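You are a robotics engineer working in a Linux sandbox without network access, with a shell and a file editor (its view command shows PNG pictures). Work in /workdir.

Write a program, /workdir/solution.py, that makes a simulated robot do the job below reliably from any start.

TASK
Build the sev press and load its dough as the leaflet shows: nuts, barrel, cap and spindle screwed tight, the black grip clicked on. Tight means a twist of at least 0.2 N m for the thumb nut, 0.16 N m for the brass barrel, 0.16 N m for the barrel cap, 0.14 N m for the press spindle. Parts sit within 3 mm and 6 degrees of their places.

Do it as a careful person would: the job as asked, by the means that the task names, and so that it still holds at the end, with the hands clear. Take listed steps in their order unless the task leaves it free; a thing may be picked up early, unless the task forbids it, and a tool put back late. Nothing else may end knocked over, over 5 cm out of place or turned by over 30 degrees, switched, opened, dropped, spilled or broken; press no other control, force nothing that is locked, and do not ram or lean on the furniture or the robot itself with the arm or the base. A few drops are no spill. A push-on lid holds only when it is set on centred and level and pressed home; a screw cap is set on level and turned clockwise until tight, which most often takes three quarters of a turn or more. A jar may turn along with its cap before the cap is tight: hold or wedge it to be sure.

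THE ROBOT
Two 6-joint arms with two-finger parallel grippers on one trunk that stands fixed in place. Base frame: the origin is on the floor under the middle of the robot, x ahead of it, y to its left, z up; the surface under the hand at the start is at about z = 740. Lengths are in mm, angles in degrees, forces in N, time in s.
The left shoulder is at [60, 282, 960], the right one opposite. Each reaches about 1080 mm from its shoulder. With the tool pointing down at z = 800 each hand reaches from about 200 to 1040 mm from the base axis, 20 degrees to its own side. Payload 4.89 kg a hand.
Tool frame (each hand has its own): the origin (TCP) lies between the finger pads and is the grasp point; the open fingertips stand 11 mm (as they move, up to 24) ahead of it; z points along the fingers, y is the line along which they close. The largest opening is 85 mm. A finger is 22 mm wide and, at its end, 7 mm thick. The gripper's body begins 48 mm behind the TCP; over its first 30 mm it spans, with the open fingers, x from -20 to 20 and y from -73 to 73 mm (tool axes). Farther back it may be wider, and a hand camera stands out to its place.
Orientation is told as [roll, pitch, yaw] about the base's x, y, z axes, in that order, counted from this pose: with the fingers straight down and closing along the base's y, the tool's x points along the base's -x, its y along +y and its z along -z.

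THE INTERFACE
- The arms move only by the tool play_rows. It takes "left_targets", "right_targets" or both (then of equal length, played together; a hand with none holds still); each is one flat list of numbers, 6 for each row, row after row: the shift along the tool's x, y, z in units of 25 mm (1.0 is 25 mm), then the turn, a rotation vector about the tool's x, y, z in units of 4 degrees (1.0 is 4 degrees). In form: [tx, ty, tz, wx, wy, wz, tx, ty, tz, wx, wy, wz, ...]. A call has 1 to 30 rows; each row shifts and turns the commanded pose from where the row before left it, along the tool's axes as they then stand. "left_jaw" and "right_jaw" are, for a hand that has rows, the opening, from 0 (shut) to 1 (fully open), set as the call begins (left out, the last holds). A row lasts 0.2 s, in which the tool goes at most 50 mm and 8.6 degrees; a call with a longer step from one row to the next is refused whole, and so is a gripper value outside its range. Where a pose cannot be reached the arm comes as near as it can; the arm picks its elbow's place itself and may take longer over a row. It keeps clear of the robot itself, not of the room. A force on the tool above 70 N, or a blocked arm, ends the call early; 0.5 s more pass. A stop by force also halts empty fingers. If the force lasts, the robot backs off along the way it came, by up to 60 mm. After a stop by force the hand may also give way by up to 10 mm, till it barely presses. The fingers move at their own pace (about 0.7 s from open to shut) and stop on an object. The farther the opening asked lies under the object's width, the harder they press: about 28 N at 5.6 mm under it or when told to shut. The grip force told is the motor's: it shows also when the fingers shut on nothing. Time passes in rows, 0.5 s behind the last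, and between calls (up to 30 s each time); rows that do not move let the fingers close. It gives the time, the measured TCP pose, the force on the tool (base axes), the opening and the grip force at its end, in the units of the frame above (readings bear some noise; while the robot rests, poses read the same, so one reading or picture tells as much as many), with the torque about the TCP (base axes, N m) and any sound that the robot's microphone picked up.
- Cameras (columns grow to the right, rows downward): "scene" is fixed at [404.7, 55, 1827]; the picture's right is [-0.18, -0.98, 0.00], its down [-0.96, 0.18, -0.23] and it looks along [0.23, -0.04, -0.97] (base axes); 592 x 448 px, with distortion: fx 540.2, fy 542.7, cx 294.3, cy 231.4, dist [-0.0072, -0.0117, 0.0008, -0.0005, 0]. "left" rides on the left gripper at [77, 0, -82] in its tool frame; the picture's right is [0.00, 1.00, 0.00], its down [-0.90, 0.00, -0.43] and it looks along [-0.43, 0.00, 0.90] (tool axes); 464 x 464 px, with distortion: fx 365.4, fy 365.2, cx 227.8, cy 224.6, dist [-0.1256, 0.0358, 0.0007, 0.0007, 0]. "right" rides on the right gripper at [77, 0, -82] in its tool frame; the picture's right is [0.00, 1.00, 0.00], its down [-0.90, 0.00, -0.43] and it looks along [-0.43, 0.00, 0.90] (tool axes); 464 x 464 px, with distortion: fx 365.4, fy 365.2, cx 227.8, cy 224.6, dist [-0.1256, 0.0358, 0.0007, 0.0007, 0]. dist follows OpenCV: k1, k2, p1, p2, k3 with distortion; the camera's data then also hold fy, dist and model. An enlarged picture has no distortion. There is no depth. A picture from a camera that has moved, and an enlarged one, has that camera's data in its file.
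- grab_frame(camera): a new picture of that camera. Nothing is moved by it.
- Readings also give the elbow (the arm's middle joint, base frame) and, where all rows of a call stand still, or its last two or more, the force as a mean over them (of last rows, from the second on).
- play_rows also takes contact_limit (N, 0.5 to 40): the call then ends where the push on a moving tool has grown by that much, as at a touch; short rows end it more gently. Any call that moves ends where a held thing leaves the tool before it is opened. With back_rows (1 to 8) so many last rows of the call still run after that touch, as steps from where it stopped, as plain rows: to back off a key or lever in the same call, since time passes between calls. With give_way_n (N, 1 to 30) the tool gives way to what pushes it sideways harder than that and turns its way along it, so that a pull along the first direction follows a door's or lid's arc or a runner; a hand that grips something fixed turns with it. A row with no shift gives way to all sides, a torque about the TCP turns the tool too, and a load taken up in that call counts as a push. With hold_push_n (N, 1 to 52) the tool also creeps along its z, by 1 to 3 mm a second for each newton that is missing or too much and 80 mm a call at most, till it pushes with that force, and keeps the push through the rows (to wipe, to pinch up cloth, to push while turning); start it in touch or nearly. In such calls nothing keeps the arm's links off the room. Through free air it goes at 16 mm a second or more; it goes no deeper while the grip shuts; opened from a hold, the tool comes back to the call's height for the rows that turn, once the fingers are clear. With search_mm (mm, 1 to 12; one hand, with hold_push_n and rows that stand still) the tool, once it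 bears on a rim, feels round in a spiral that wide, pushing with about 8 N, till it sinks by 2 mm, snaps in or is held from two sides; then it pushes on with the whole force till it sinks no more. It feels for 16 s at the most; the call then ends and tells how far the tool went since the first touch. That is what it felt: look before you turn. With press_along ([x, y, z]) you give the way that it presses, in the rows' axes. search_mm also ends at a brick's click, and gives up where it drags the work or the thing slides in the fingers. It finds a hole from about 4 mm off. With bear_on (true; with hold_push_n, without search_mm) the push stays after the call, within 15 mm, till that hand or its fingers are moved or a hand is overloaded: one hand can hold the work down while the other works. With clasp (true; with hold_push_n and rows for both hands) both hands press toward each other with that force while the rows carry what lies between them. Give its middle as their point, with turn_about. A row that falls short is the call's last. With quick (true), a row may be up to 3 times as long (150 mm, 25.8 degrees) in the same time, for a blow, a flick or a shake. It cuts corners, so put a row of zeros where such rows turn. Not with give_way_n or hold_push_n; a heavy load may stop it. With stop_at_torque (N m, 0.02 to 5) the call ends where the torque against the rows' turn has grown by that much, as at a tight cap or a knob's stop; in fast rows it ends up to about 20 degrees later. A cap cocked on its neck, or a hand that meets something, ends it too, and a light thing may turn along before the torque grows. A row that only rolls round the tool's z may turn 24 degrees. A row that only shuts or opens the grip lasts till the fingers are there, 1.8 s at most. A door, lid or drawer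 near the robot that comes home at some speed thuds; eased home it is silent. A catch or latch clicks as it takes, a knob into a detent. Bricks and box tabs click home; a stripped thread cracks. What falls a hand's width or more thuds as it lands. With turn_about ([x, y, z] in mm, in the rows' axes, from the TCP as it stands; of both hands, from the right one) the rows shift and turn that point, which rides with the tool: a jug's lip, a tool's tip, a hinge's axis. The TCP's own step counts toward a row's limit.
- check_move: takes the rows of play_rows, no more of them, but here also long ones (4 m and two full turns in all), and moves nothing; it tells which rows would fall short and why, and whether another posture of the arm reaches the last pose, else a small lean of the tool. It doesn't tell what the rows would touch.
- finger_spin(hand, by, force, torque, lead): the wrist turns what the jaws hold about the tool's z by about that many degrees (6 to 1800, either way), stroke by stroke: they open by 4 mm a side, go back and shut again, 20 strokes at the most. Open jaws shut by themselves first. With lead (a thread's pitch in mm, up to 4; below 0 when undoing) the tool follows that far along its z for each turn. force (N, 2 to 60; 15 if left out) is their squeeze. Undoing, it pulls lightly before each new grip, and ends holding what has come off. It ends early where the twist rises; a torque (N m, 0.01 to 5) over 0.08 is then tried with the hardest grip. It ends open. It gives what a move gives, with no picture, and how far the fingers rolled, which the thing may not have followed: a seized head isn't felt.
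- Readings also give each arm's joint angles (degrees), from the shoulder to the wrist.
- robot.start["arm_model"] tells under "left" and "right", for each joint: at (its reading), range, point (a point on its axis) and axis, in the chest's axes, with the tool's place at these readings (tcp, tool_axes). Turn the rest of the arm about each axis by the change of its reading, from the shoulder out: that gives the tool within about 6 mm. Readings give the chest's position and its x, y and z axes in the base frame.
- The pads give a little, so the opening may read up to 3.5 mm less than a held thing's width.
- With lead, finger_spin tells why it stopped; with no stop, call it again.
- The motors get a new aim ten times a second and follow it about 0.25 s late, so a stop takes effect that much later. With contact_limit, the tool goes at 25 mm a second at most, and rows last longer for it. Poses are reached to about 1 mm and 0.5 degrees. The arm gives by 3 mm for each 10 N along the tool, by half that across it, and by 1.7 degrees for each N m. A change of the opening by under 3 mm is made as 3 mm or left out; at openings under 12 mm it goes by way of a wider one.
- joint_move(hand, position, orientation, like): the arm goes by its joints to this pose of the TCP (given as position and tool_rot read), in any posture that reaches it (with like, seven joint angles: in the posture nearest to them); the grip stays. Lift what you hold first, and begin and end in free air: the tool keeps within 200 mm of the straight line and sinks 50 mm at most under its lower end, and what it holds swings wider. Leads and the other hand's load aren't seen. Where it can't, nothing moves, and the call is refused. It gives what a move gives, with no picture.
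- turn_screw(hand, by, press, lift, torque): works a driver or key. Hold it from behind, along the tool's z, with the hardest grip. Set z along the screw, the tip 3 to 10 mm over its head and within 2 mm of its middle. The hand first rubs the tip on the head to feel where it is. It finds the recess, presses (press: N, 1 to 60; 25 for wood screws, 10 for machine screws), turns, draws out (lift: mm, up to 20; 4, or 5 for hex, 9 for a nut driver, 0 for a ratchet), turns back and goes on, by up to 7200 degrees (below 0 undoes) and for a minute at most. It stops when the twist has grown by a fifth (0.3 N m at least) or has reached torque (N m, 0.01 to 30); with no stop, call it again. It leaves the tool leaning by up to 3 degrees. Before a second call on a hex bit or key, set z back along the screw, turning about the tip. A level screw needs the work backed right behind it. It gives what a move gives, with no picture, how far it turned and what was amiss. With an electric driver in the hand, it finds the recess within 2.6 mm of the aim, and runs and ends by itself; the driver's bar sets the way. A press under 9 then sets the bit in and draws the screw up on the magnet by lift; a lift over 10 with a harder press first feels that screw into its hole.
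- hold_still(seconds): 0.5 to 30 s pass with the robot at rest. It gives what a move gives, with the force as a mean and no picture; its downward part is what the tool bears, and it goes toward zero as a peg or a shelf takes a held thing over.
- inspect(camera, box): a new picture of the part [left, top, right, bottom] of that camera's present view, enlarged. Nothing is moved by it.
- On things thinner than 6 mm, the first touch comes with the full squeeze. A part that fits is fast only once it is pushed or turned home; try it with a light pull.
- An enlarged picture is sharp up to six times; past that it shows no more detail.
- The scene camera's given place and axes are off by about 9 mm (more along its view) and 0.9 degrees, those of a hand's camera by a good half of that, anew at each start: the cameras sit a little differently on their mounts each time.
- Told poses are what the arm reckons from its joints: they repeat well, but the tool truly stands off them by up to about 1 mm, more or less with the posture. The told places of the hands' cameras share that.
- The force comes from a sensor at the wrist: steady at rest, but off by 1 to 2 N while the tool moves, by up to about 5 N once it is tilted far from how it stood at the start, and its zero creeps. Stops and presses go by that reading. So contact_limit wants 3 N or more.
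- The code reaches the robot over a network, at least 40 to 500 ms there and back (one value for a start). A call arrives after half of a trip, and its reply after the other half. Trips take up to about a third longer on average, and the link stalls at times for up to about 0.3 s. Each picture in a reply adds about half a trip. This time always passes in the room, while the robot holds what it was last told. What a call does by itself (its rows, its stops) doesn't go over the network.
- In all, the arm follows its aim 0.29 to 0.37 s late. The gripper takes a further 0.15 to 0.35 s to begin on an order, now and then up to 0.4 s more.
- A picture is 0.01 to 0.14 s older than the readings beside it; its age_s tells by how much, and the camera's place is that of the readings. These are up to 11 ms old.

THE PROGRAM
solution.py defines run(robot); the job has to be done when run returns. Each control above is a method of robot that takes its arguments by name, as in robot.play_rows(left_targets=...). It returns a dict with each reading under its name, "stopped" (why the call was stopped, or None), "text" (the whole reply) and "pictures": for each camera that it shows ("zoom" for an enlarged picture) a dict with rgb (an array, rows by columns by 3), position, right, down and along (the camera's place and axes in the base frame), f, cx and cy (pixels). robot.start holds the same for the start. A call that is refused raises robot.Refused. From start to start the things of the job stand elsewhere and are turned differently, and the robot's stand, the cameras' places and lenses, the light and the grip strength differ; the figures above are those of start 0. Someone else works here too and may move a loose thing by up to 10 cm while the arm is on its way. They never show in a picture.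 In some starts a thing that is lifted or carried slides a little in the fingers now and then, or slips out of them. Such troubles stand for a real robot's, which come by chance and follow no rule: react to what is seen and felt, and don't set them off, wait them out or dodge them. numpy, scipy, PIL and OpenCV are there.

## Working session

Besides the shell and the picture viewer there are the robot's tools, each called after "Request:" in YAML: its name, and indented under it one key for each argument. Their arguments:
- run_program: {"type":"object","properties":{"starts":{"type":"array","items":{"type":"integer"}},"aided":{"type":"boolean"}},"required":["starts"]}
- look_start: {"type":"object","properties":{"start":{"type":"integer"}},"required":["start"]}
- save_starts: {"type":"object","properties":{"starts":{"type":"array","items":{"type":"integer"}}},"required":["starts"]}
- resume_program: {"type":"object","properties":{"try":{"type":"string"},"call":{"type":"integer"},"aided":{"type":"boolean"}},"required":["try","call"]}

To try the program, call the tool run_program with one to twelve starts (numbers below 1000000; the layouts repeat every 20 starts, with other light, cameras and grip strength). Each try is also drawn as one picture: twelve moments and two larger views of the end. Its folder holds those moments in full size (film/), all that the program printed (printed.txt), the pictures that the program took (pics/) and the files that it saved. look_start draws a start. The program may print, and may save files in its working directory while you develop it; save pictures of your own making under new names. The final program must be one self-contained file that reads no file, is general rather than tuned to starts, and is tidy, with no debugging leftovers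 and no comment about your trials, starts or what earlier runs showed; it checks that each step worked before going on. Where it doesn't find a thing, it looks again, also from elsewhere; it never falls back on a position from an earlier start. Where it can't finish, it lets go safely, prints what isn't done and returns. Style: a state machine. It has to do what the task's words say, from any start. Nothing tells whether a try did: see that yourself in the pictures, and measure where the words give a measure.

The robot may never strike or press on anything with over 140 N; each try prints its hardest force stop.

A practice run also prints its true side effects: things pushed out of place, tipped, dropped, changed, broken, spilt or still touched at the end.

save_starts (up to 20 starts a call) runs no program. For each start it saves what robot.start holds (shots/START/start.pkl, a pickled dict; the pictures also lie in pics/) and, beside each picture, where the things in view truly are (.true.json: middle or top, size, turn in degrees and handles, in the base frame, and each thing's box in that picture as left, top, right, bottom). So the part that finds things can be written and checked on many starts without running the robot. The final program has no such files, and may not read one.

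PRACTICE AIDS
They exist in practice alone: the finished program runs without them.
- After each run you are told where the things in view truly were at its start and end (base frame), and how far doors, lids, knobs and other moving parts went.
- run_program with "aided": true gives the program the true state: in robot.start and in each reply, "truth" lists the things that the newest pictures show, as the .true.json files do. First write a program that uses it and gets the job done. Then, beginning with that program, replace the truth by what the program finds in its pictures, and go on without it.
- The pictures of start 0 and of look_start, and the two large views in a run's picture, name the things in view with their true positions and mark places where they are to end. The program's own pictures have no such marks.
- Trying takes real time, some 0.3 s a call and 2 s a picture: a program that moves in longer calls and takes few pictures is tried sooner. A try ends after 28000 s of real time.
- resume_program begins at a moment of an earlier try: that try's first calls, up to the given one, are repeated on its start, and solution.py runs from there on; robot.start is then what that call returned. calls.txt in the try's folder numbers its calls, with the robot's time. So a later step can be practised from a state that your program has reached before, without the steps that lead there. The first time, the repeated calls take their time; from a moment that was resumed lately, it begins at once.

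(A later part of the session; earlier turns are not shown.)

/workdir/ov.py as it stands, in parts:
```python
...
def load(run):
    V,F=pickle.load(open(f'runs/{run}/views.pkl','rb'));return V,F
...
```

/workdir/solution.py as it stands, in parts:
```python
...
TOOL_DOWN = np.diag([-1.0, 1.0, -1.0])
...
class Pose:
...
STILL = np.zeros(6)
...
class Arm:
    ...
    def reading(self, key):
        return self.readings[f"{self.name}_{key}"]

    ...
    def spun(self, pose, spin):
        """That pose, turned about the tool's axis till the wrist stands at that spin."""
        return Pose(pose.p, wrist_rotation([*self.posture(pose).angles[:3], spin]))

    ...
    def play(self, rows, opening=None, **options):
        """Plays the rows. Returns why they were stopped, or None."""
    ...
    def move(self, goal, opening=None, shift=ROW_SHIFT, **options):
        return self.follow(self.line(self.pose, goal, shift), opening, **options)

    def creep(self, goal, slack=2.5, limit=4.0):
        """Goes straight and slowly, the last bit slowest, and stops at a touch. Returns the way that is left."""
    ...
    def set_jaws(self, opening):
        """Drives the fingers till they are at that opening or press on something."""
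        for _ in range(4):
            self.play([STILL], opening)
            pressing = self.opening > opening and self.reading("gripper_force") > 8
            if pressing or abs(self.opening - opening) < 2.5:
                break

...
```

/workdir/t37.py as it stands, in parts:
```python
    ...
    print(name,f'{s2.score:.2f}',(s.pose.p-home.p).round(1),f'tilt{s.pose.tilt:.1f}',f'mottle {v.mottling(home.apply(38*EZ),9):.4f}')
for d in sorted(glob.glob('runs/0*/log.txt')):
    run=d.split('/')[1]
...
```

```bash
cd /workdir && cat src/a_head.py src/d_arm.py
```

```text
"""Builds a sev press with two arms: finds each part by its outline, fits it, and checks it."""
import collections
import contextlib
import copy
import functools
import itertools
import math

import cv2
import numpy as np
from numpy.lib.stride_tricks import sliding_window_view
from scipy.spatial.transform import Rotation

EX, EY, EZ = np.eye(3)
TOOL_DOWN = np.diag([-1.0, 1.0, -1.0])


# ---------------------------------------------------------------- geometry

def unit(v):
    return np.asarray(v, float) / max(np.linalg.norm(v), 1e-12)


def turn(axis, degrees):
    return cv2.Rodrigues(unit(axis) * math.radians(degrees))[0]


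def rotvec(R):
    return Rotation.from_matrix(R).as_rotvec(degrees=True)


def angle_between(a, b):
    return math.degrees(math.acos(np.clip(unit(a) @ unit(b), -1, 1)))


def swing(a, b):
    """The shortest rotation that takes direction a to direction b."""
    axis = np.cross(a, b)
    if np.linalg.norm(axis) < 1e-9:
        axis = np.cross(a, EX if abs(a[0]) < 0.9 else EY)
    return turn(axis, angle_between(a, b))


def heading(degrees):
    return np.array([math.cos(math.radians(degrees)), math.sin(math.radians(degrees)), 0.0])


def bearing(v):
    return math.degrees(math.atan2(v[1], v[0]))


def wrap(degrees, period=360.0):
    return (degrees + period / 2) % period - period / 2


def tool_rotation(yaw, pitch=0.0):
    return turn(EZ, yaw) @ turn(EY, pitch) @ TOOL_DOWN


class Pose:
    def __init__(self, p=(0, 0, 0), R=None):
        self.p = np.array(p, float)
        self.R = np.eye(3) if R is None else np.array(R, float)

    def __matmul__(self, other):
        return Pose(self.p + self.R @ other.p, self.R @ other.R)

    def inverse(self):
        return Pose(-self.R.T @ self.p, self.R.T)

    def apply(self, points):
        return np.asarray(points, float) @ self.R.T + self.p

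    def local(self, points):
        return (np.asarray(points, float) - self.p) @ self.R

    def moved(self, shift):
        return Pose(self.p + shift, self.R)

    def nudged(self, step):
        """This pose after a shift (mm) and a turn (radians) along its own axes."""
        return self @ Pose(step[:3], cv2.Rodrigues(np.array(step[3:], float))[0])

    def near(self, other, distance, degrees):
        return np.linalg.norm(self.p - other.p) < distance and np.linalg.norm(rotvec(self.R.T @ other.R)) < degrees

    @property
    def axis(self):
        return self.R[:, 2]

    @property
    def tilt(self):
        return angle_between(self.axis, EZ)



# ---------------------------------------------------------------- arms

UPPER_ARM, FOREARM, WRIST_ASIDE, WRIST_AHEAD, TOOL_LENGTH = 425.0, 392.2, 133.5, 100.0, 242.0
CAMERA_AT, CAMERA_LOOKS = np.array([77.0, 0.0, -81.0]), unit([-0.43, 0.0, 0.903])
FULL_OPENING, SPIN_LIMIT = 85.0, 166.0
ROW_SHIFT, ROW_TURN, ROW_ROLL, MOST_ROWS = 48.0, 8.4, 23.8, 30
STILL = np.zeros(6)


class Setback(Exception):
    """A step did not go as it should; the state machine decides what to do about it."""


class Posture:
    """The arm's swing about its column, and the wrist's nod, lean and spin (degrees)."""

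    def __init__(self, angles, joints, margin):
        self.angles, self.joints, self.margin = np.array(angles), joints, margin

    @property
    def spin(self):
        return self.angles[3]


def wrist_rotation(angles):
    swung, nod, lean, spin = angles
    return turn(EZ, swung) @ turn(EY, nod) @ turn(EX, lean) @ turn(EZ, spin) @ TOOL_DOWN


def rolls(degrees, rate=ROW_ROLL):
    """Rows that turn the tool about its own axis; clockwise, seen from behind it, if positive."""
    count = math.ceil(abs(degrees) / rate)
    return [np.array([0, 0, 0, 0, 0, degrees / count]) for _ in range(count)]


class Arm:
    def __init__(self, robot, name, readings):
        self.robot, self.name, self.readings = robot, name, readings
        self.side = 1 if name == "left" else -1
        model = robot.start["arm_model"][name]
        self.column = np.array(model["point"][0]) + robot.start["chest position"]
        self.lens = robot.start["pictures"][name]
        self.mount = np.zeros(6)
        self.load = None  # the item in the fingers, its pose given in the tool's frame
        self.heard = ""
        self.missed = []  # poses that the arm did not get to, or where a grasp came to nothing

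    # What the arm knows of itself

    def reading(self, key):
        return self.readings[f"{self.name}_{key}"]

    @property
    def pose(self):
        angles = Rotation.from_euler("xyz", self.reading("tool_rot"), degrees=True)
        return Pose(self.reading("position"), angles.as_matrix() @ TOOL_DOWN)

    @property
    def opening(self):
        return self.reading("gripper_width")

    @property
    def spin(self):
        return self.posture(self.pose).spin

    @property
    def twist(self):
        """The torque against a clockwise turn, seen from above."""
        return self.reading("ft_torque")[2]

    @property
    def held(self):
        return Item(self.load.shape, self.pose @ self.load.pose)

    def posture(self, pose):
        """The arm's posture at that pose; its margin is negative where the pose is out of reach."""
        wrist = pose.p - TOOL_LENGTH * pose.axis - self.column
        out = max(math.hypot(wrist[0], wrist[1]), WRIST_ASIDE + 1)
        swung = bearing(wrist) + self.side * math.degrees(math.asin(WRIST_ASIDE / out))
        local = turn(EZ, -swung) @ pose.R @ TOOL_DOWN
        nod = math.atan2(local[0, 2], local[2, 2])
        lean = -math.degrees(math.asin(np.clip(local[1, 2], -1, 1)))
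        spin = math.degrees(math.atan2(local[1, 0], local[1, 1]))
        joint = wrist - WRIST_AHEAD * (heading(swung) * math.cos(nod) - EZ * math.sin(nod))
        ahead, nod = joint @ heading(swung), math.degrees(nod)
        stretch = math.hypot(ahead, joint[2])
        joints = self.column + np.array([joint, joint + self.side * WRIST_ASIDE * heading(swung - 90)])
        within_range = min(UPPER_ARM + FOREARM - 6 - stretch, stretch - 190, out - WRIST_ASIDE - 60, 72 - abs(lean),
                           50 - nod, nod + 90, 50 if abs(spin) < SPIN_LIMIT + 3 else -1)
        clear_of_itself = min(56 - self.side * lean, joints[:, 0].min() - 100, max(nod + 52, ahead - 235))
        return Posture((swung, nod, lean, spin), joints, min(within_range, clear_of_itself))

    def spun(self, pose, spin):
        """That pose, turned about the tool's axis till the wrist stands at that spin."""
        return Pose(pose.p, wrist_rotation([*self.posture(pose).angles[:3], spin]))

    def line(self, start, goal, shift=ROW_SHIFT):
        """Poses from start to goal, one a row. The TCP goes straight; spin that is left over comes last."""
        a, b = self.posture(start).angles, self.posture(goal).angles
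        count = max(1, math.ceil(np.linalg.norm(goal.p - start.p) / shift))
        steady = np.clip(a[3] - (b[0] - a[0]), -SPIN_LIMIT, SPIN_LIMIT)
        left_over = b[3] - steady - np.clip(b[3] - steady, -7 * count, 7 * count)
        b[3] -= left_over
        while True:
            poses = [Pose(start.p + t * (goal.p - start.p), wrist_rotation(a + t * (b - a)))
                     for t in np.arange(1, count + 1) / count]
            most = max(np.linalg.norm(rotvec(p.R.T @ q.R)) for p, q in zip([start] + poses, poses))
            if most <= ROW_TURN:
                break
            count = max(count + 1, int(count * most / ROW_TURN))
        for row in rolls(-left_over):
            poses.append(poses[-1] @ Pose(R=turn(EZ, row[5])))
        return poses

    # Moving

    def call(self, control, **arguments):
        reply = getattr(self.robot, control)(**arguments)
        self.readings.update(reply)
        self.heard += str(reply.get("heard", ""))
        return reply

    def targets(self, rows):
        """Rows of (shift in mm, turn in degrees) as the robot takes them."""
        return {f"{self.name}_targets": (np.array(rows) / ([25] * 3 + [4] * 3)).round(5).ravel().tolist()}

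    def play(self, rows, opening=None, **options):
        """Plays the rows. Returns why they were stopped, or None."""
        if opening is not None:
            options[f"{self.name}_jaw"] = float(np.clip(opening / FULL_OPENING, 0, 1))
        for first in range(0, len(rows), MOST_ROWS):
            stopped = self.call("play_rows", **self.targets(rows[first:first + MOST_ROWS]), **options)["stopped"]
            if stopped:
                return stopped
        return None

    def rows_through(self, poses):
        steps = [a.inverse() @ b for a, b in zip([self.pose] + poses, poses)]
        return [np.r_[step.p, rotvec(step.R)] for step in steps]

    def follow(self, poses, opening=None, **options):
        """Goes through the poses, and goes on after a stop for a load that has only wobbled in the fingers."""
        for _ in range(4):
            stopped = self.play(self.rows_through(poses), opening, **options)
            if not (stopped and "left the tool" in stopped and self.holds()):
                break
            ways = [self.pose.inverse() @ pose for pose in poses]
            nearest = np.argmin([np.linalg.norm(np.r_[way.p, rotvec(way.R)]) for way in ways])
            poses = self.line(self.pose, poses[nearest], 10) + poses[nearest + 1:]
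        return stopped

    def move(self, goal, opening=None, shift=ROW_SHIFT, **options):
        return self.follow(self.line(self.pose, goal, shift), opening, **options)

    def creep(self, goal, slack=2.5, limit=4.0):
        """Goes straight and slowly, the last bit slowest, and stops at a touch. Returns the way that is left."""
        left = np.inf
        while left > slack:
            way = goal.p - self.pose.p
            length = np.linalg.norm(way)
            marks = np.r_[np.arange(0, min(length, 6), 1.5), np.arange(6, length - 0.5, 4.5)][::-1]
            stopped = self.follow([goal.moved(-mark * unit(way)) for mark in marks], contact_limit=limit)
            left = (goal.p - self.pose.p) @ unit(way)
            if not stopped or length - left < 1.5 or self.load and not self.holds():
                break
        return left

    def settle(self, goal, within=0.5):
        """Moves to a pose close by and takes out what the arm falls short of it."""
        for _ in range(3):
            if self.pose.near(goal, within, within) or self.move(goal, shift=15):
                break

    def set_jaws(self, opening):
        """Drives the fingers till they are at that opening or press on something."""
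        for _ in range(4):
            self.play([STILL], opening)
            pressing = self.opening > opening and self.reading("gripper_force") > 8
            if pressing or abs(self.opening - opening) < 2.5:
                break

    def resting_squeeze(self):
        """The grip force once the fingers stand still; on a soft thing they may overshoot and come back."""
        for _ in range(5):
            opening, force = self.opening, self.reading("gripper_force")
            self.play([STILL])
            if abs(self.opening - opening) < 0.5:
                break
        return (force + self.reading("gripper_force")) / 2

    def holds(self):
        """Whether the fingers press on their load. Dough answers faintly, so they feel more than once."""
        for _ in range(3 if self.load else 0):
            if self.opening > 5 and self.reading("gripper_force") > (0.8 if self.load.shape is DOUGH else 8):
                return True
            self.play([STILL])
        return False

    def let_go(self, room):
        """Opens the fingers by that much."""
        opening = min(self.opening + room, FULL_OPENING)
        self.set_jaws(opening)
        if self.opening < opening - 4:
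            raise Setback("the fingers do not open")
        self.load = None

    # Looking

    def look(self, point=None, radius=0.0):
        """A picture of the whole view, or enlarged round a ball at that point."""
        rows, columns = self.lens["rgb"].shape[:2]
        box = [0, 0, columns, rows]
        if point is not None:
            camera = self.pose @ Pose(CAMERA_AT, np.c_[EY, np.cross(CAMERA_LOOKS, EY), CAMERA_LOOKS])
            seen = camera.nudged(self.mount).local(point)
            slant = seen[:2] / max(seen[2], 1)
            pixel = self.lens["f"] * slant * (1 + self.lens["dist"][0] * min(slant @ slant, 0.6))
            half = np.clip(1.1 * self.lens["f"] * radius / max(seen[2], 1), 42, min(rows, columns) / 2)
            middle = np.clip(pixel + [self.lens["cx"], self.lens["cy"]], half, [columns - half, rows - half])
            box = [int(round(v)) for v in (*(middle - half), *(middle + half))]
        return View(self.robot.inspect(camera=self.name, box=box)["pictures"]["zoom"], self)


def move_together(goals):
    """Moves both arms at once, each to its goal, in free air."""
    plans = {arm: arm.rows_through(arm.line(arm.pose, goal)) for arm, goal in goals.items()}
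    count = max(map(len, plans.values()))
    for first in range(0, count, MOST_ROWS):
        targets = {}
        for arm, rows in plans.items():
            targets.update(arm.targets((rows + [STILL] * (count - len(rows)))[first:first + MOST_ROWS]))
        next(iter(plans)).call("play_rows", **targets)
```

```bash
cd /workdir; for f in runs/*/log.txt; do awk -v f=$f '/^# pick dough/{on=1; s=""; next} /^#/{if(on) print f, s; on=0} on&&/ w[0-9]/{j=""; w=""; g=""; for(i=1;i<=NF;i++){if($i~/^jaw=/)j=$i; if($i~/^w[0-9]/)w=$i; if($i~/^g[0-9]/)g=$i}; if(j!=""||1) s=s" | "j" "w" "g}' $f; done | sed 's/runs\///; s/\/log.txt//; s/jaw=/J/g' | cut -c1-260 | tail -75
```

```text
014_start0  | J52 w52.0 g0.2 |  w52.0 g0.0 | J35 w35.5 g0.5
014_start0  | J52 w52.4 g0.0 |  w52.4 g0.0 |  w52.4 g0.0 | J35 w35.2 g2.4 |  w35.2 g2.3
014_start15  | J52 w52.5 g0.1 |  w52.5 g0.1 |  w52.5 g0.1 |  w52.5 g0.1 | J35 w38.0 g0.2 | J35 w36.4 g0.1
014_start15  | J52 w52.5 g0.0 |  w52.5 g0.0 |  w52.5 g0.0 | J35 w35.6 g1.9 |  w35.6 g2.1
014_start2  | J52 w52.0 g0.1 |  w52.0 g0.0 |  w52.0 g0.0 | J35 w36.0 g1.3 |  w36.0 g1.9
014_start6  | J52 w51.9 g0.0 |  w51.9 g0.0 |  w51.9 g0.0 |  w51.9 g0.1 |  w51.9 g0.0 |  w51.9 g0.0 |  w51.9 g0.0 |  w51.9 g0.0 | J35 w36.0 g1.8 |  w36.0 g1.4
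014_start6  | J52 w51.9 g0.0 |  w51.9 g0.0 |  w51.9 g0.1 |  w51.9 g0.0 |  w51.9 g0.1 |  w51.9 g0.1 | J35 w36.0 g1.6 |  w35.7 g1.0
017_start32  | J52 w52.0 g0.0 |  w52.0 g0.1 |  w52.0 g0.0 | J41 w41.3 g0.0 | J34.5 w34.4 g3.0 |  w34.4 g3.3
017_start36  | J52 w52.0 g0.1 |  w52.0 g0.0 | J41 w40.8 g0.1 | J34.5 w44.4 g0.7 | J34.5 w35.2 g1.7 |  w35.2 g2.0
017_start38  | J52 w52.4 g0.0 |  w52.4 g0.0 |  w52.4 g0.1 | J41 w41.2 g0.0 | J34.5 w35.3 g1.7 |  w35.3 g1.7
018_start21  | J52 w52.5 g0.1 |  w52.5 g0.1 | J41 w41.2 g0.1 | J34.5 w35.2 g1.7 |  w35.2 g1.7
018_start21  | J52 w52.0 g0.0 |  w52.0 g0.1 | J41 w41.2 g0.0 | J34.5 w35.2 g2.4 |  w35.2 g2.4
018_start23  | J52 w52.1 g0.0 |  w52.1 g0.1 |  w52.1 g0.0 | J41 w41.3 g0.0 | J34.5 w34.6 g0.7 |  w34.3 g1.5 |  w34.3 g1.0
018_start24  | J52 w51.9 g0.1 |  w51.9 g0.1 | J41 w41.1 g0.0 | J34.5 w35.2 g2.6 |  w35.2 g2.0
018_start27  | J52 w52.5 g0.1 |  w52.5 g0.1 | J41 w41.3 g0.0 | J34.5 w35.3 g2.5 |  w35.3 g1.8
018_start28  | J52 w52.4 g0.0 |  w52.4 g0.0 | J41 w41.2 g0.1 | J34.5 w35.2 g2.6 |  w35.2 g2.3
018_start29  | J52 w52.4 g0.1 |  w52.4 g0.2 | J41 w41.2 g0.0 | J34.5 w35.2 g2.3 |  w35.2 g2.3
018_start30  | J52 w52.6 g0.0 |  w52.6 g0.2 |  w52.6 g0.0 | J41 w41.0 g0.1 | J34.5 w35.3 g2.2 |  w35.3 g1.7
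018_start30  | J52 w52.6 g0.1 |  w52.6 g0.1 | J41 w41.0 g0.1 | J34.5 w35.3 g1.9 |  w35.3 g1.9
018_start33  | J52 w52.0 g0.1 |  w52.0 g0.1 | J41 w41.2 g0.0 | J34.5 w35.2 g2.3 |  w35.2 g3.2
018_start34  | J52 w52.0 g0.0 |  w52.0 g0.0 | J41 w41.2 g0.1 | J34.5 w35.2 g2.7 |  w35.2 g2.4
019_start37  | J52 w52.4 g0.0 |  w52.4 g0.0 |  w52.4 g0.1 | J41 w41.2 g0.1 | J34.5 w35.1 g1.6 |  w35.1 g2.0
019_start48  | J52 w52.1 g0.0 |  w52.1 g0.0 | J41 w41.2 g0.1 | J34.5 w35.3 g2.5 |  w35.3 g2.4
021_start62  | J52 w52.0 g0.0 |  w52.0 g0.0 |  w52.4 g0.1 |  w52.0 g0.0 | J41 w41.2 g0.1 | J34.5 w35.2 g2.0 |  w35.2 g2.1
021_start65  | J52 w51.9 g0.1 |  w51.9 g0.0 | J41 w41.2 g0.0 | J34.5 w35.1 g2.0 |  w35.1 g2.7
021_start66  | J52 w52.4 g0.0 |  w52.4 g0.1 |  w52.4 g0.1 | J41 w41.1 g0.0 | J34.5 w35.4 g2.3 |  w35.4 g2.8
021_start66  | J52 w52.0 g0.0 |  w52.0 g0.1 | J41 w40.8 g0.1 | J34.5 w32.6 g22.9
021_start66  | J52 w52.0 g0.1 |  w52.0 g0.1 | J41 w41.1 g0.1 | J34.5 w35.4 g2.6 |  w35.4 g2.6
021_start68  | J52 w52.5 g0.2 |  w52.5 g0.1 | J41 w41.3 g0.1 | J34.5 w35.2 g2.1 |  w35.2 g2.1
021_start70  | J52 w52.1 g0.1 |  w52.1 g0.1 |  w52.1 g0.1 | J41 w41.3 g0.1 | J34.5 w34.8 g2.6 |  w34.8 g2.3
021_start70  | J52 w52.3 g0.0 |  w52.3 g0.1 | J41 w41.3 g0.0 | J34.5 w35.3 g2.4 |  w35.3 g2.1
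021_start71  | J52 w52.4 g0.0 |  w52.4 g0.0 | J41 w41.1 g0.0 | J34.5 w35.2 g2.5 |  w35.2 g2.0
021_start75  | J52 w52.0 g0.0
021_start75  | J52 w52.0 g0.1 |  w52.0 g0.0 | J41 w41.2 g0.2 | J34.5 w35.2 g2.1 |  w35.2 g2.0
021_start77  | J52 w52.4 g0.0 |  w52.4 g0.0 | J41 w41.2 g0.0 | J34.5 w35.1 g1.9 |  w35.1 g2.3
021_start79  | J52 w52.3 g0.1 |  w52.3 g0.0 | J41 w41.3 g0.0 | J34.5 w35.1 g1.8 |  w35.1 g2.2
021_start80  | J52 w52.3 g0.2 |  w52.3 g0.0 |  w52.3 g0.0 |  w52.3 g0.1 | J41 w41.3 g0.0 | J34.5 w35.3 g2.4 |  w35.3 g2.0
025_start66  | J52 w52.4 g0.1 |  w52.4 g0.2 | J41 w41.1 g0.0 | J31 w33.3 g5.1 |  w33.3 g4.8 | J41 w40.8 g0.0 | J33.5 w34.7 g2.6 |  w34.7 g3.4 |  w34.3 g3.0
025_start66  | J52 w52.0 g0.0 |  w52.0 g0.0 | J41 w40.8 g0.0 | J31 w32.6 g5.3 |  w32.6 g6.1 | J41 w41.5 g0.0 | J33.5 w34.3 g3.9 |  w34.3 g3.5 |  w34.3 g3.4
026_start121  | J52 w52.1 g0.0 |  w52.1 g0.0 | J41 w41.2 g0.1 | J34.5 w35.1 g2.6 |  w35.1 g2.5 |  w35.1 g2.4
026_start121  | J52 w52.1 g0.0 |  w52.1 g0.0 |  w52.1 g0.0 |  w52.1 g0.0 | J41 w41.2 g0.0 | J34.5 w35.1 g2.0 |  w35.1 g2.2 |  w35.1 g2.5
026_start122  | J52 w52.1 g0.0 |  w52.1 g0.1 | J41 w41.2 g0.1 | J34.5 w35.3 g2.8 |  w35.3 g2.8 |  w35.3 g2.2
026_start123  | J52 w52.5 g0.1 |  w52.5 g0.0 |  w52.5 g0.1 | J41 w41.3 g0.2 | J34.5 w35.3 g2.3 |  w35.3 g2.7 |  w35.3 g2.6
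026_start126  | J52 w52.2 g0.1 |  w52.2 g0.1 | J41 w40.7 g0.0 | J34.5 w35.1 g1.9 |  w35.1 g1.4 |  w35.1 g2.5
026_start126  | J52 w52.5 g0.0 |  w52.5 g0.1 | J41 w41.1 g0.0 | J34.5 w35.1 g2.7 |  w35.1 g2.7 |  w35.1 g2.5
026_start128  | J52 w51.9 g0.1 |  w51.9 g0.1 | J41 w41.1 g0.0 | J34.5 w35.1 g2.8 |  w35.1 g2.6 |  w35.1 g2.2
026_start131  | J52 w51.9 g0.0 |  w51.9 g0.0 | J41 w41.0 g0.0 | J34.5 w35.5 g1.7 |  w35.5 g1.7 |  w35.5 g1.9
026_start135  | J52 w52.5 g0.1 |  w52.5 g0.1 | J41 w41.2 g0.1 | J34.5 w35.1 g2.6 |  w35.1 g2.3 |  w35.1 g2.6
026_start137  | J52 w52.1 g0.0 |  w52.1 g0.0 | J41 w41.2 g0.0 | J34.5 w35.3 g2.7 |  w35.3 g1.7 |  w35.3 g1.9
026_start139  | J52 w52.5 g0.2 |  w52.5 g0.1 | J41 w41.3 g0.1 | J34.5 w35.3 g2.6 |  w35.3 g2.6 |  w35.3 g2.0
027_start121  | J52 w52.1 g0.1 |  w52.1 g0.0 |  w52.1 g0.0 | J41 w40.9 g0.1 | J34.5 w34.8 g2.5 |  w34.8 g2.7 |  w34.8 g2.5
027_start121  | J52 w52.1 g0.0 |  w52.1 g0.1 | J41 w41.2 g0.0 | J34.5 w35.1 g2.5 |  w35.1 g2.4 |  w35.1 g2.1
027_start123  | J52 w52.5 g0.1 |  w52.5 g0.0 | J41 w41.3 g0.1 | J34.5 w34.6 g1.9 |  w35.3 g2.0 |  w35.3 g2.4 |  w34.6 g2.4
027_start128  | J52 w51.9 g0.1 |  w51.9 g0.0 | J41 w41.1 g0.1 | J34.5 w35.1 g2.2 |  w35.1 g2.0 |  w35.1 g1.8
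027_start130  | J52 w52.0 g0.0 |  w52.0 g0.0 |  w52.0 g0.0 | J41 w40.8 g0.1 | J34.5 w35.2 g0.5 |  w35.5 g1.6 | J41 w41.2 g0.1 | J33.5 w34.0 g1.5 |  w34.0 g1.6 |  w34.0 g1.4
027_start137  | J52 w52.1 g0.0 |  w52.1 g0.1 | J41 w41.2 g0.1 | J34.5 w35.3 g2.8 |  w35.3 g2.1 |  w35.3 g1.9
027_start139  | J52 w52.1 g0.1 |  w52.1 g0.0 | J41 w41.3 g0.1 | J34.5 w30.8 g20.4 | J34.5 w34.6 g1.3 |  w34.6 g1.3 | J41 w40.9 g0.1 | J33.5 w29.7 g20.0 | J33.5 w33.9 g0.5 |  w33.9 g0.8 | J41 w40.9 g0.2 | J32.5 w33.6 g4.8 |  w33.2 g1.7 |  w33.2 g1.9
027_start145  | J52 w52.0 g0.0 |  w52.0 g0.1 | J41 w41.2 g0.0 | J34.5 w35.6 g2.1 |  w35.6 g2.2 |  w35.6 g2.1
027_start147  | J52 w52.0 g0.0 |  w52.0 g0.1 | J41 w41.2 g0.1 | J34.5 w32.0 g25.1 | J34.5 w34.7 g1.7 |  w34.7 g1.1 |  w34.7 g1.7
027_start149  | J52 w52.4 g0.1 |  w52.4 g0.0 | J41 w41.2 g0.1 | J34.5 w35.1 g2.4 |  w35.1 g2.7 |  w35.1 g2.5
```

```bash
cd /workdir && ls exp runs | head -120 | tr '\n' ' '; echo; cat exp/common.py; cat build.sh; grep -l -i dough exp/*.py
```

```text
exp: collect.py common.py debug.py e1.py e12.py e2.py e3.py e4.py e5.py e6.py fault.py  runs: 002_start1 003_start18 003_start9 004_start9 005_start0 005_start6 006_start0 006_start1 006_start10 006_start11 006_start2 006_start3 006_start4 006_start5 006_start6 006_start7 006_start8 006_start9 007_start4 007_start9 008_start4 009_start4 010_start4 011_start4 012_start0 012_start1 012_start10 012_start6 013_start12 013_start13 013_start14 013_start15 013_start16 013_start18 013_start2 013_start3 014_start0 014_start15 014_start2 014_start6 015_start0 015_start15 016_start0 016_start20 016_start40 016_start60 017_start21 017_start23 017_start30 017_start32 017_start33 017_start34 017_start36 017_start38 018_start21 018_start23 018_start24 018_start25 018_start27 018_start28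 018_start29 018_start30 018_start33 018_start34 019_start31 019_start37 019_start39 019_start42 019_start45 019_start46 019_start48 019_start50 020_start10 020_start2 021_start62 021_start65 021_start66 021_start68 021_start70 021_start71 021_start75 021_start77 021_start79 021_start80 022_start101 022_start103 022_start104 022_start107 022_start109 022_start112 022_start113 022_start114 022_start116 022_start118 023_start66 024_start66 025_start66 026_start121 026_start122 026_start123 026_start126 026_start128 026_start130 026_start131 026_start135 026_start137 

# ---- experiment helpers
import pickle
class X:
    def __init__(s,robot):
        import pickle
        s.robot=robot
        s.rd=dict(robot.start)
        if 'arm_model' not in robot.start or 'left' not in robot.start.get('pictures',{}):
            st=pickle.load(open('/workdir/shots/0/start.pkl','rb'))
            for k in ('arm_model','pictures','chest position'): robot.start[k]=st[k]
        s.L=Arm(robot,'left',s.rd);s.R=Arm(robot,'right',s.rd)
    def say(s,a,tag):
        r=s.rd;h=a.name
        print(f"{tag}: t{r['t']} p{r[h+'_position']} r{r[h+'_tool_rot']} F{r[h+'_ft_force']} T{r[h+'_ft_torque']} w{r[h+'_gripper_width']} g{r[h+'_gripper_force']} stop={r['stopped']}", r.pop('heard',''))
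    def text(s): print('   TEXT',s.rd['text'][:700].replace('\n',' | '))
    def truth(s):
        T={}
        for c in ('scene',):
            for t in s.robot.grab_frame(camera=c)['truth']: T[t['name'],tuple(t['centre'])]=t
        return list(T.values())
    def show(s,name,near=None):
        for t in s.truth():
            if name in t['name']: print('   TRUE',t['name'],t['centre'],t.get('yaw'),t.get('tilt'),t.get('foot_top_z'))
    def over(s,a,p,yaw,z=930,opening=None):
        q=a.pose
        P=[]
        if q.p[2]<z-1: P+=a.line(q,Pose([q.p[0],q.p[1],z],q.R))
        P+=a.line(P[-1] if P else q,Pose([p[0],p[1],z],tool_rotation(yaw)))
        a.follow(P,opening)
    def pick(s,a,p,tipz,width,yaw,squeeze=None,slack=14):
        s.over(a,p,yaw,opening=min(85,width+slack))
        g=Pose([p[0],p[1],tipz+fingertip_lead(width)],tool_rotation(yaw))
        a.move(g.moved([0,0,15]));a.move(g,shift=8);a.settle(g)
        a.set_jaws(width-8 if squeeze is None else width-squeeze);s.say(a,'gripped')
        a.move(g.moved([0,0,20]),shift=10)
        return g
    def lower(s,a,p,z,yaw,above=8,limit=4):
        s.over(a,p,yaw)
        g=Pose([p[0],p[1],z+above],tool_rotation(yaw))
        a.move(g.moved([0,0,10]));a.move(g,shift=5);a.settle(g);s.say(a,'above')
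def things(n):
    import json
    T={}
    for c in ['scene','left','right']:
        for t in json.load(open(f'/workdir/shots/{n%20}/pics/000_{c}.true.json'))['things']: T[(t['name'],tuple(t['centre']))]=t
    return list(T.values())
def layout(robot):
    for n in range(20):
        st=pickle.load(open(f'/workdir/shots/{n}/start.pkl','rb'))
        if np.linalg.norm(np.array(st['left_position'])-robot.start['left_position'])<3: return n
#!/bin/bash
# build.sh [dev [statefile]] : dev adds the logging wrapper
cd /workdir; cat src/[a-i]_*.py > solution.py
if [ -n "$1" ]; then cat exp/debug.py >> solution.py; sed -i 's/print(f"{self.step.shape.name}: fitted")/pass/' solution.py; fi
if [ "$1" = fault ]; then cat exp/fault.py >> solution.py; fi
if [ -n "$2" ]; then sed -i "s|^RESUME=None|RESUME='$2'|; s|def run(self):|def run(self, state=None):|; s|^        state = self.survey|        state = state or self.survey|" solution.py; fi
python -c "import runpy;runpy.run_path('solution.py')"
exp/e2.py
exp/e5.py
exp/e6.py
```

```bash
cd /workdir && for f in runs/*/log.txt; do grep -B1 -A1 -H "jaw=3[0-5]\.5 " $f | grep -A1 -B1 "jaw=34.5" | awk '{print}' | sed 's/runs\///; s/\/log.txt//' | awk '/jaw=41/{t0=substr($3,2)} /jaw=34.5/&&t0{printf "%s dt%.1f %s %s %s\n",$1, substr($3,2)-t0, $4, $(NF-1), $NF; t0=0}'; done | column -c 200 | head -40; cat shots/0/pics/*scene*.true.json 2>/dev/null | python3 -c "
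import json,sys
d=json.load(sys.stdin)
for t in (d if isinstance(d,list) else d.get('things',d)):
    if 'dough' in str(t): print(t)"
```

```text
{'name': 'dough roll', 'centre': [721.0, -237.0, 768.0], 'size': [39.0, 39.0, 38.0], 'yaw': 71.0, 'tilt': 0, 'foot_top_z': [749.0, 787.0], 'box': [396, 176, 418, 198]}bash: column: command not found
```

```bash
cd /workdir && cat exp/e6.py; echo -----; cat exp/e5.py | head -40; ls runs/015_start0 runs/016_start0; cat runs/015_start0/printed.txt | head -40; cat runs/016_start20/printed.txt | head -30
```

```text
import os
def run(robot):
    for w in (32,29.5,27,24):
        try: os.mkdir(f'/workdir/v/lock{w}');break
        except FileExistsError: pass
        except OSError: w=(32,29.5,27,24)[int(robot.start['pictures']['left']['f']*1000)%4];break
    rd=dict(robot.start);arm=Arm(robot,'right',rd)
    T=[t for t in robot.start['truth'] if 'dough' in t['name']][0]
    c=np.array(T['centre'],float)
    def at(h,spin): return arm.spun(Pose([c[0],c[1],749+h],TOOL_DOWN),spin)
    def show(tag): print(tag,'w',arm.opening,'g',arm.reading('gripper_force'),end='; ')
    arm.move(at(250,0));arm.move(at(125,0));arm.look(c,36)
    arm.move(at(90,0),50);arm.set_jaws(50);arm.creep(at(47,0))
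    for k in range(4): st=arm.play([STILL]*2,w);show(f'{w} {bool(st)}')
    arm.set_jaws(50);arm.move(at(90,arm.spin),shift=12);arm.move(at(125,arm.spin),85);arm.look(c,36)
-----

import pickle
def run(robot):
    rd=dict(robot.start);arm=Arm(robot,'right',rd)
    T=[t for t in robot.start['truth'] if 'dough' in t['name']][0];print(T)
    c=np.array(T['centre'],float)
    def at(h,spin): return arm.spun(Pose([c[0],c[1],749+h],TOOL_DOWN),spin)
    def show(tag):
        print(tag,'w',arm.opening,'g',arm.reading('gripper_force'),'F',arm.reading('ft_force'),'t',rd['t'])
    def look():
        nonlocal c
        arm.move(at(90,arm.spin),shift=12);arm.move(at(125,arm.spin),85)
        v=arm.look(c,36)
        r=robot.grab_frame(camera='scene');T=[t for t in r['truth'] if 'dough' in t['name']][0];c=np.array(T['centre'],float)
        print('LOOK',{k:v for k,v in T.items() if k not in('box','name')})
    arm.move(at(250,0));arm.move(at(125,0));look()
    odd=int(round(abs(c[0]+c[1])))%2
    plans=[(0,[47,44,41,38,35]),(60,[46,43,40,37,34]),(120,[48,45,42,39,36,33]),(30,[52,35])]
    for spin,ws in plans:
        arm.move(at(90,spin),ws[0]);arm.set_jaws(ws[0]);arm.creep(at(47,spin))
        for w in ws[1:]:
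            st=arm.play([STILL]*2,w);show(f'{spin} {w} {st and st[-30:]}')
        arm.play([STILL]*5);show('rest')
        arm.set_jaws(50);look()
    if abs(c[0]-721)<8:
        arm.move(at(90,90),52);arm.creep(at(47,90));arm.set_jaws(0);arm.play([STILL]*5);show('hard');arm.set_jaws(55);look()
runs/015_start0:
calls.txt
film
film.png
pics
printed.txt
solution.py

runs/016_start0:
calls.txt
film
film.png
pics
printed.txt
solution.py
{'name': 'dough roll', 'centre': [721.0, -237.0, 768.0], 'size': [39.0, 39.0, 38.0], 'yaw': 71.0, 'tilt': 0, 'foot_top_z': [749.0, 787.0]}
LOOK {'centre': [721.0, -237.0, 768.0], 'size': [39.0, 39.0, 38.0], 'yaw': 71.0, 'tilt': 0, 'foot_top_z': [749.0, 787.0]}
0 44 None w 43.9 g 0.1 F [-0.1, 0.0, 0.7] t 17.4
0 41 None w 41.2 g 0.0 F [0.0, -0.2, 0.7] t 19.0
0 38 None w 38.4 g 1.2 F [-0.2, 0.0, 0.8] t 21.3
0 35 d pose is now the measured one w 35.5 g 0.1 F [0.1, 0.0, 0.6] t 23.6
rest w 36.0 g 1.1 F [0.1, -0.2, 0.7] t 25.8
LOOK {'centre': [721.0, -237.0, 768.0], 'size': [39.0, 39.0, 38.0], 'yaw': 71.0, 'tilt': 0, 'foot_top_z': [749.0, 787.0]}
60 43 None w 43.2 g 0.2 F [-0.1, -0.1, 0.5] t 42.9
60 40 None w 40.4 g 0.1 F [-0.2, 0.1, 0.7] t 44.5
60 37 None w 37.6 g 0.7 F [-0.3, 0.1, 0.7] t 46.1
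60 34 None w 33.6 g 4.8 F [0.1, -0.2, 1.7] t 48.1
rest w 33.6 g 5.0 F [0.3, 0.0, 1.9] t 50.3
LOOK {'centre': [721.0, -237.0, 768.0], 'size': [39.0, 39.0, 38.0], 'yaw': 72.0, 'tilt': 0, 'foot_top_z': [749.0, 787.0]}
120 45 None w 45.1 g 0.1 F [-0.1, -0.2, 0.5] t 66.9
120 42 None w 42.0 g 0.0 F [-0.1, -0.3, 0.6] t 68.6
120 39 None w 39.1 g 0.1 F [-0.2, -0.2, 0.7] t 70.2
120 36 d pose is now the measured one w 36.4 g 0.1 F [-0.1, -0.1, 0.8] t 72.4
120 33 d pose is now the measured one w 34.4 g 1.5 F [0.0, -0.1, 0.8] t 74.7
rest w 40.0 g 2.3 F [-0.1, 0.0, 0.7] t 75.8
LOOK {'centre': [721.0, -237.0, 768.0], 'size': [39.0, 39.0, 38.0], 'yaw': 70.0, 'tilt': 0, 'foot_top_z': [749.0, 787.0]}
30 35 None w 35.2 g 0.8 F [-0.2, 0.4, 1.0] t 92.7
rest w 35.2 g 1.1 F [-0.1, 0.3, 1.1] t 94.9
LOOK {'centre': [721.0, -237.0, 768.0], 'size': [39.0, 39.0, 38.0], 'yaw': 70.0, 'tilt': 0, 'foot_top_z': [749.0, 787.0]}
hard w 17.6 g 23.3 F [-0.3, 0.2, 3.2] t 113.1
LOOK {'centre': [721.0, -237.0, 768.0], 'size': [39.0, 39.0, 38.0], 'yaw': 69.0, 'tilt': 0, 'foot_top_z': [749.0, 787.0]}
27 False w 30.4 g 9.8; 27 False w 30.4 g 9.7; 27 False w 30.4 g 10.2; 27 False w 30.4 g 9.2; 
```

```bash
cd /workdir && for s in 0 20 40 60; do cat runs/016_start$s/printed.txt | head -3; echo; done; rm -rf v/lock*; cat > exp/e13.py <<'EOF'
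import os, random
def run(robot):
    plans=[(o,pre,k) for k in (0,1) for o,pre in ((32,41),(32,52),(31,41),(33,41),(34.5,41),(31,52))]
    for i,(order,pre,k) in enumerate(plans):
        try: os.mkdir(f'/workdir/v/lock{i}');break
        except FileExistsError: pass
    rd=dict(robot.start)
    T=[t for t in robot.start['truth'] if 'dough' in t['name']][0]
    c=np.array(T['centre'],float)
    arm=Arm(robot,'right' if c[1]<0 else 'left',rd)
    rng=random.Random(i)
    def at(h,spin,d=(0,0)): return arm.spun(Pose([c[0]+d[0],c[1]+d[1],749+h],TOOL_DOWN),spin)
    arm.move(at(270,0));arm.move(at(125,-120));arm.move(at(90,-120),52);arm.set_jaws(52);arm.creep(at(49,-120))
    print('ORDER',order,'from',pre)
    out=[]
    for n in range(36):
        arm.move(at(49,-120+n*6.7,(rng.uniform(-.6,.6),rng.uniform(-.6,.6))),pre)
        if abs(arm.opening-pre)>1.5: arm.set_jaws(pre)
        t0=rd['t'];s=arm.play([STILL],order);a=(arm.opening,arm.reading('gripper_force'));dt=rd['t']-t0
        s2=arm.play([STILL]);b=(arm.opening,arm.reading('gripper_force'))
        out.append(f"{a[0]}/{a[1]}{'!' if s else ''}>{b[0]}/{b[1]}{'!' if s2 else ''}")
        arm.set_jaws(pre)
    open(f'/workdir/v/lock{i}/out.txt','w').write(f'ORDER {order} from {pre} yaw {T["yaw"]}\n'+' '.join(out)+'\n')
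    arm.set_jaws(52);arm.move(at(125,arm.spin),shift=12)
EOF
cat src/[a-d]_*.py exp/e13.py > solution.py; python -c "import runpy;runpy.run_path('solution.py')"
```

```text
32 False w 31.9 g 8.2; 32 False w 31.9 g 7.4; 32 False w 31.9 g 7.7; 32 False w 31.9 g 7.9; 
27 False w 30.4 g 9.8; 27 False w 30.4 g 9.7; 27 False w 30.4 g 10.2; 27 False w 30.4 g 9.2; 
24 False w 27.5 g 12.4; 24 False w 27.5 g 12.4; 24 False w 27.5 g 12.2; 24 False w 27.5 g 12.1; 
29.5 False w 32.5 g 7.4; 29.5 False w 32.5 g 6.6; 29.5 False w 32.5 g 7.1; 29.5 False w 32.5 g 7.5; 
```

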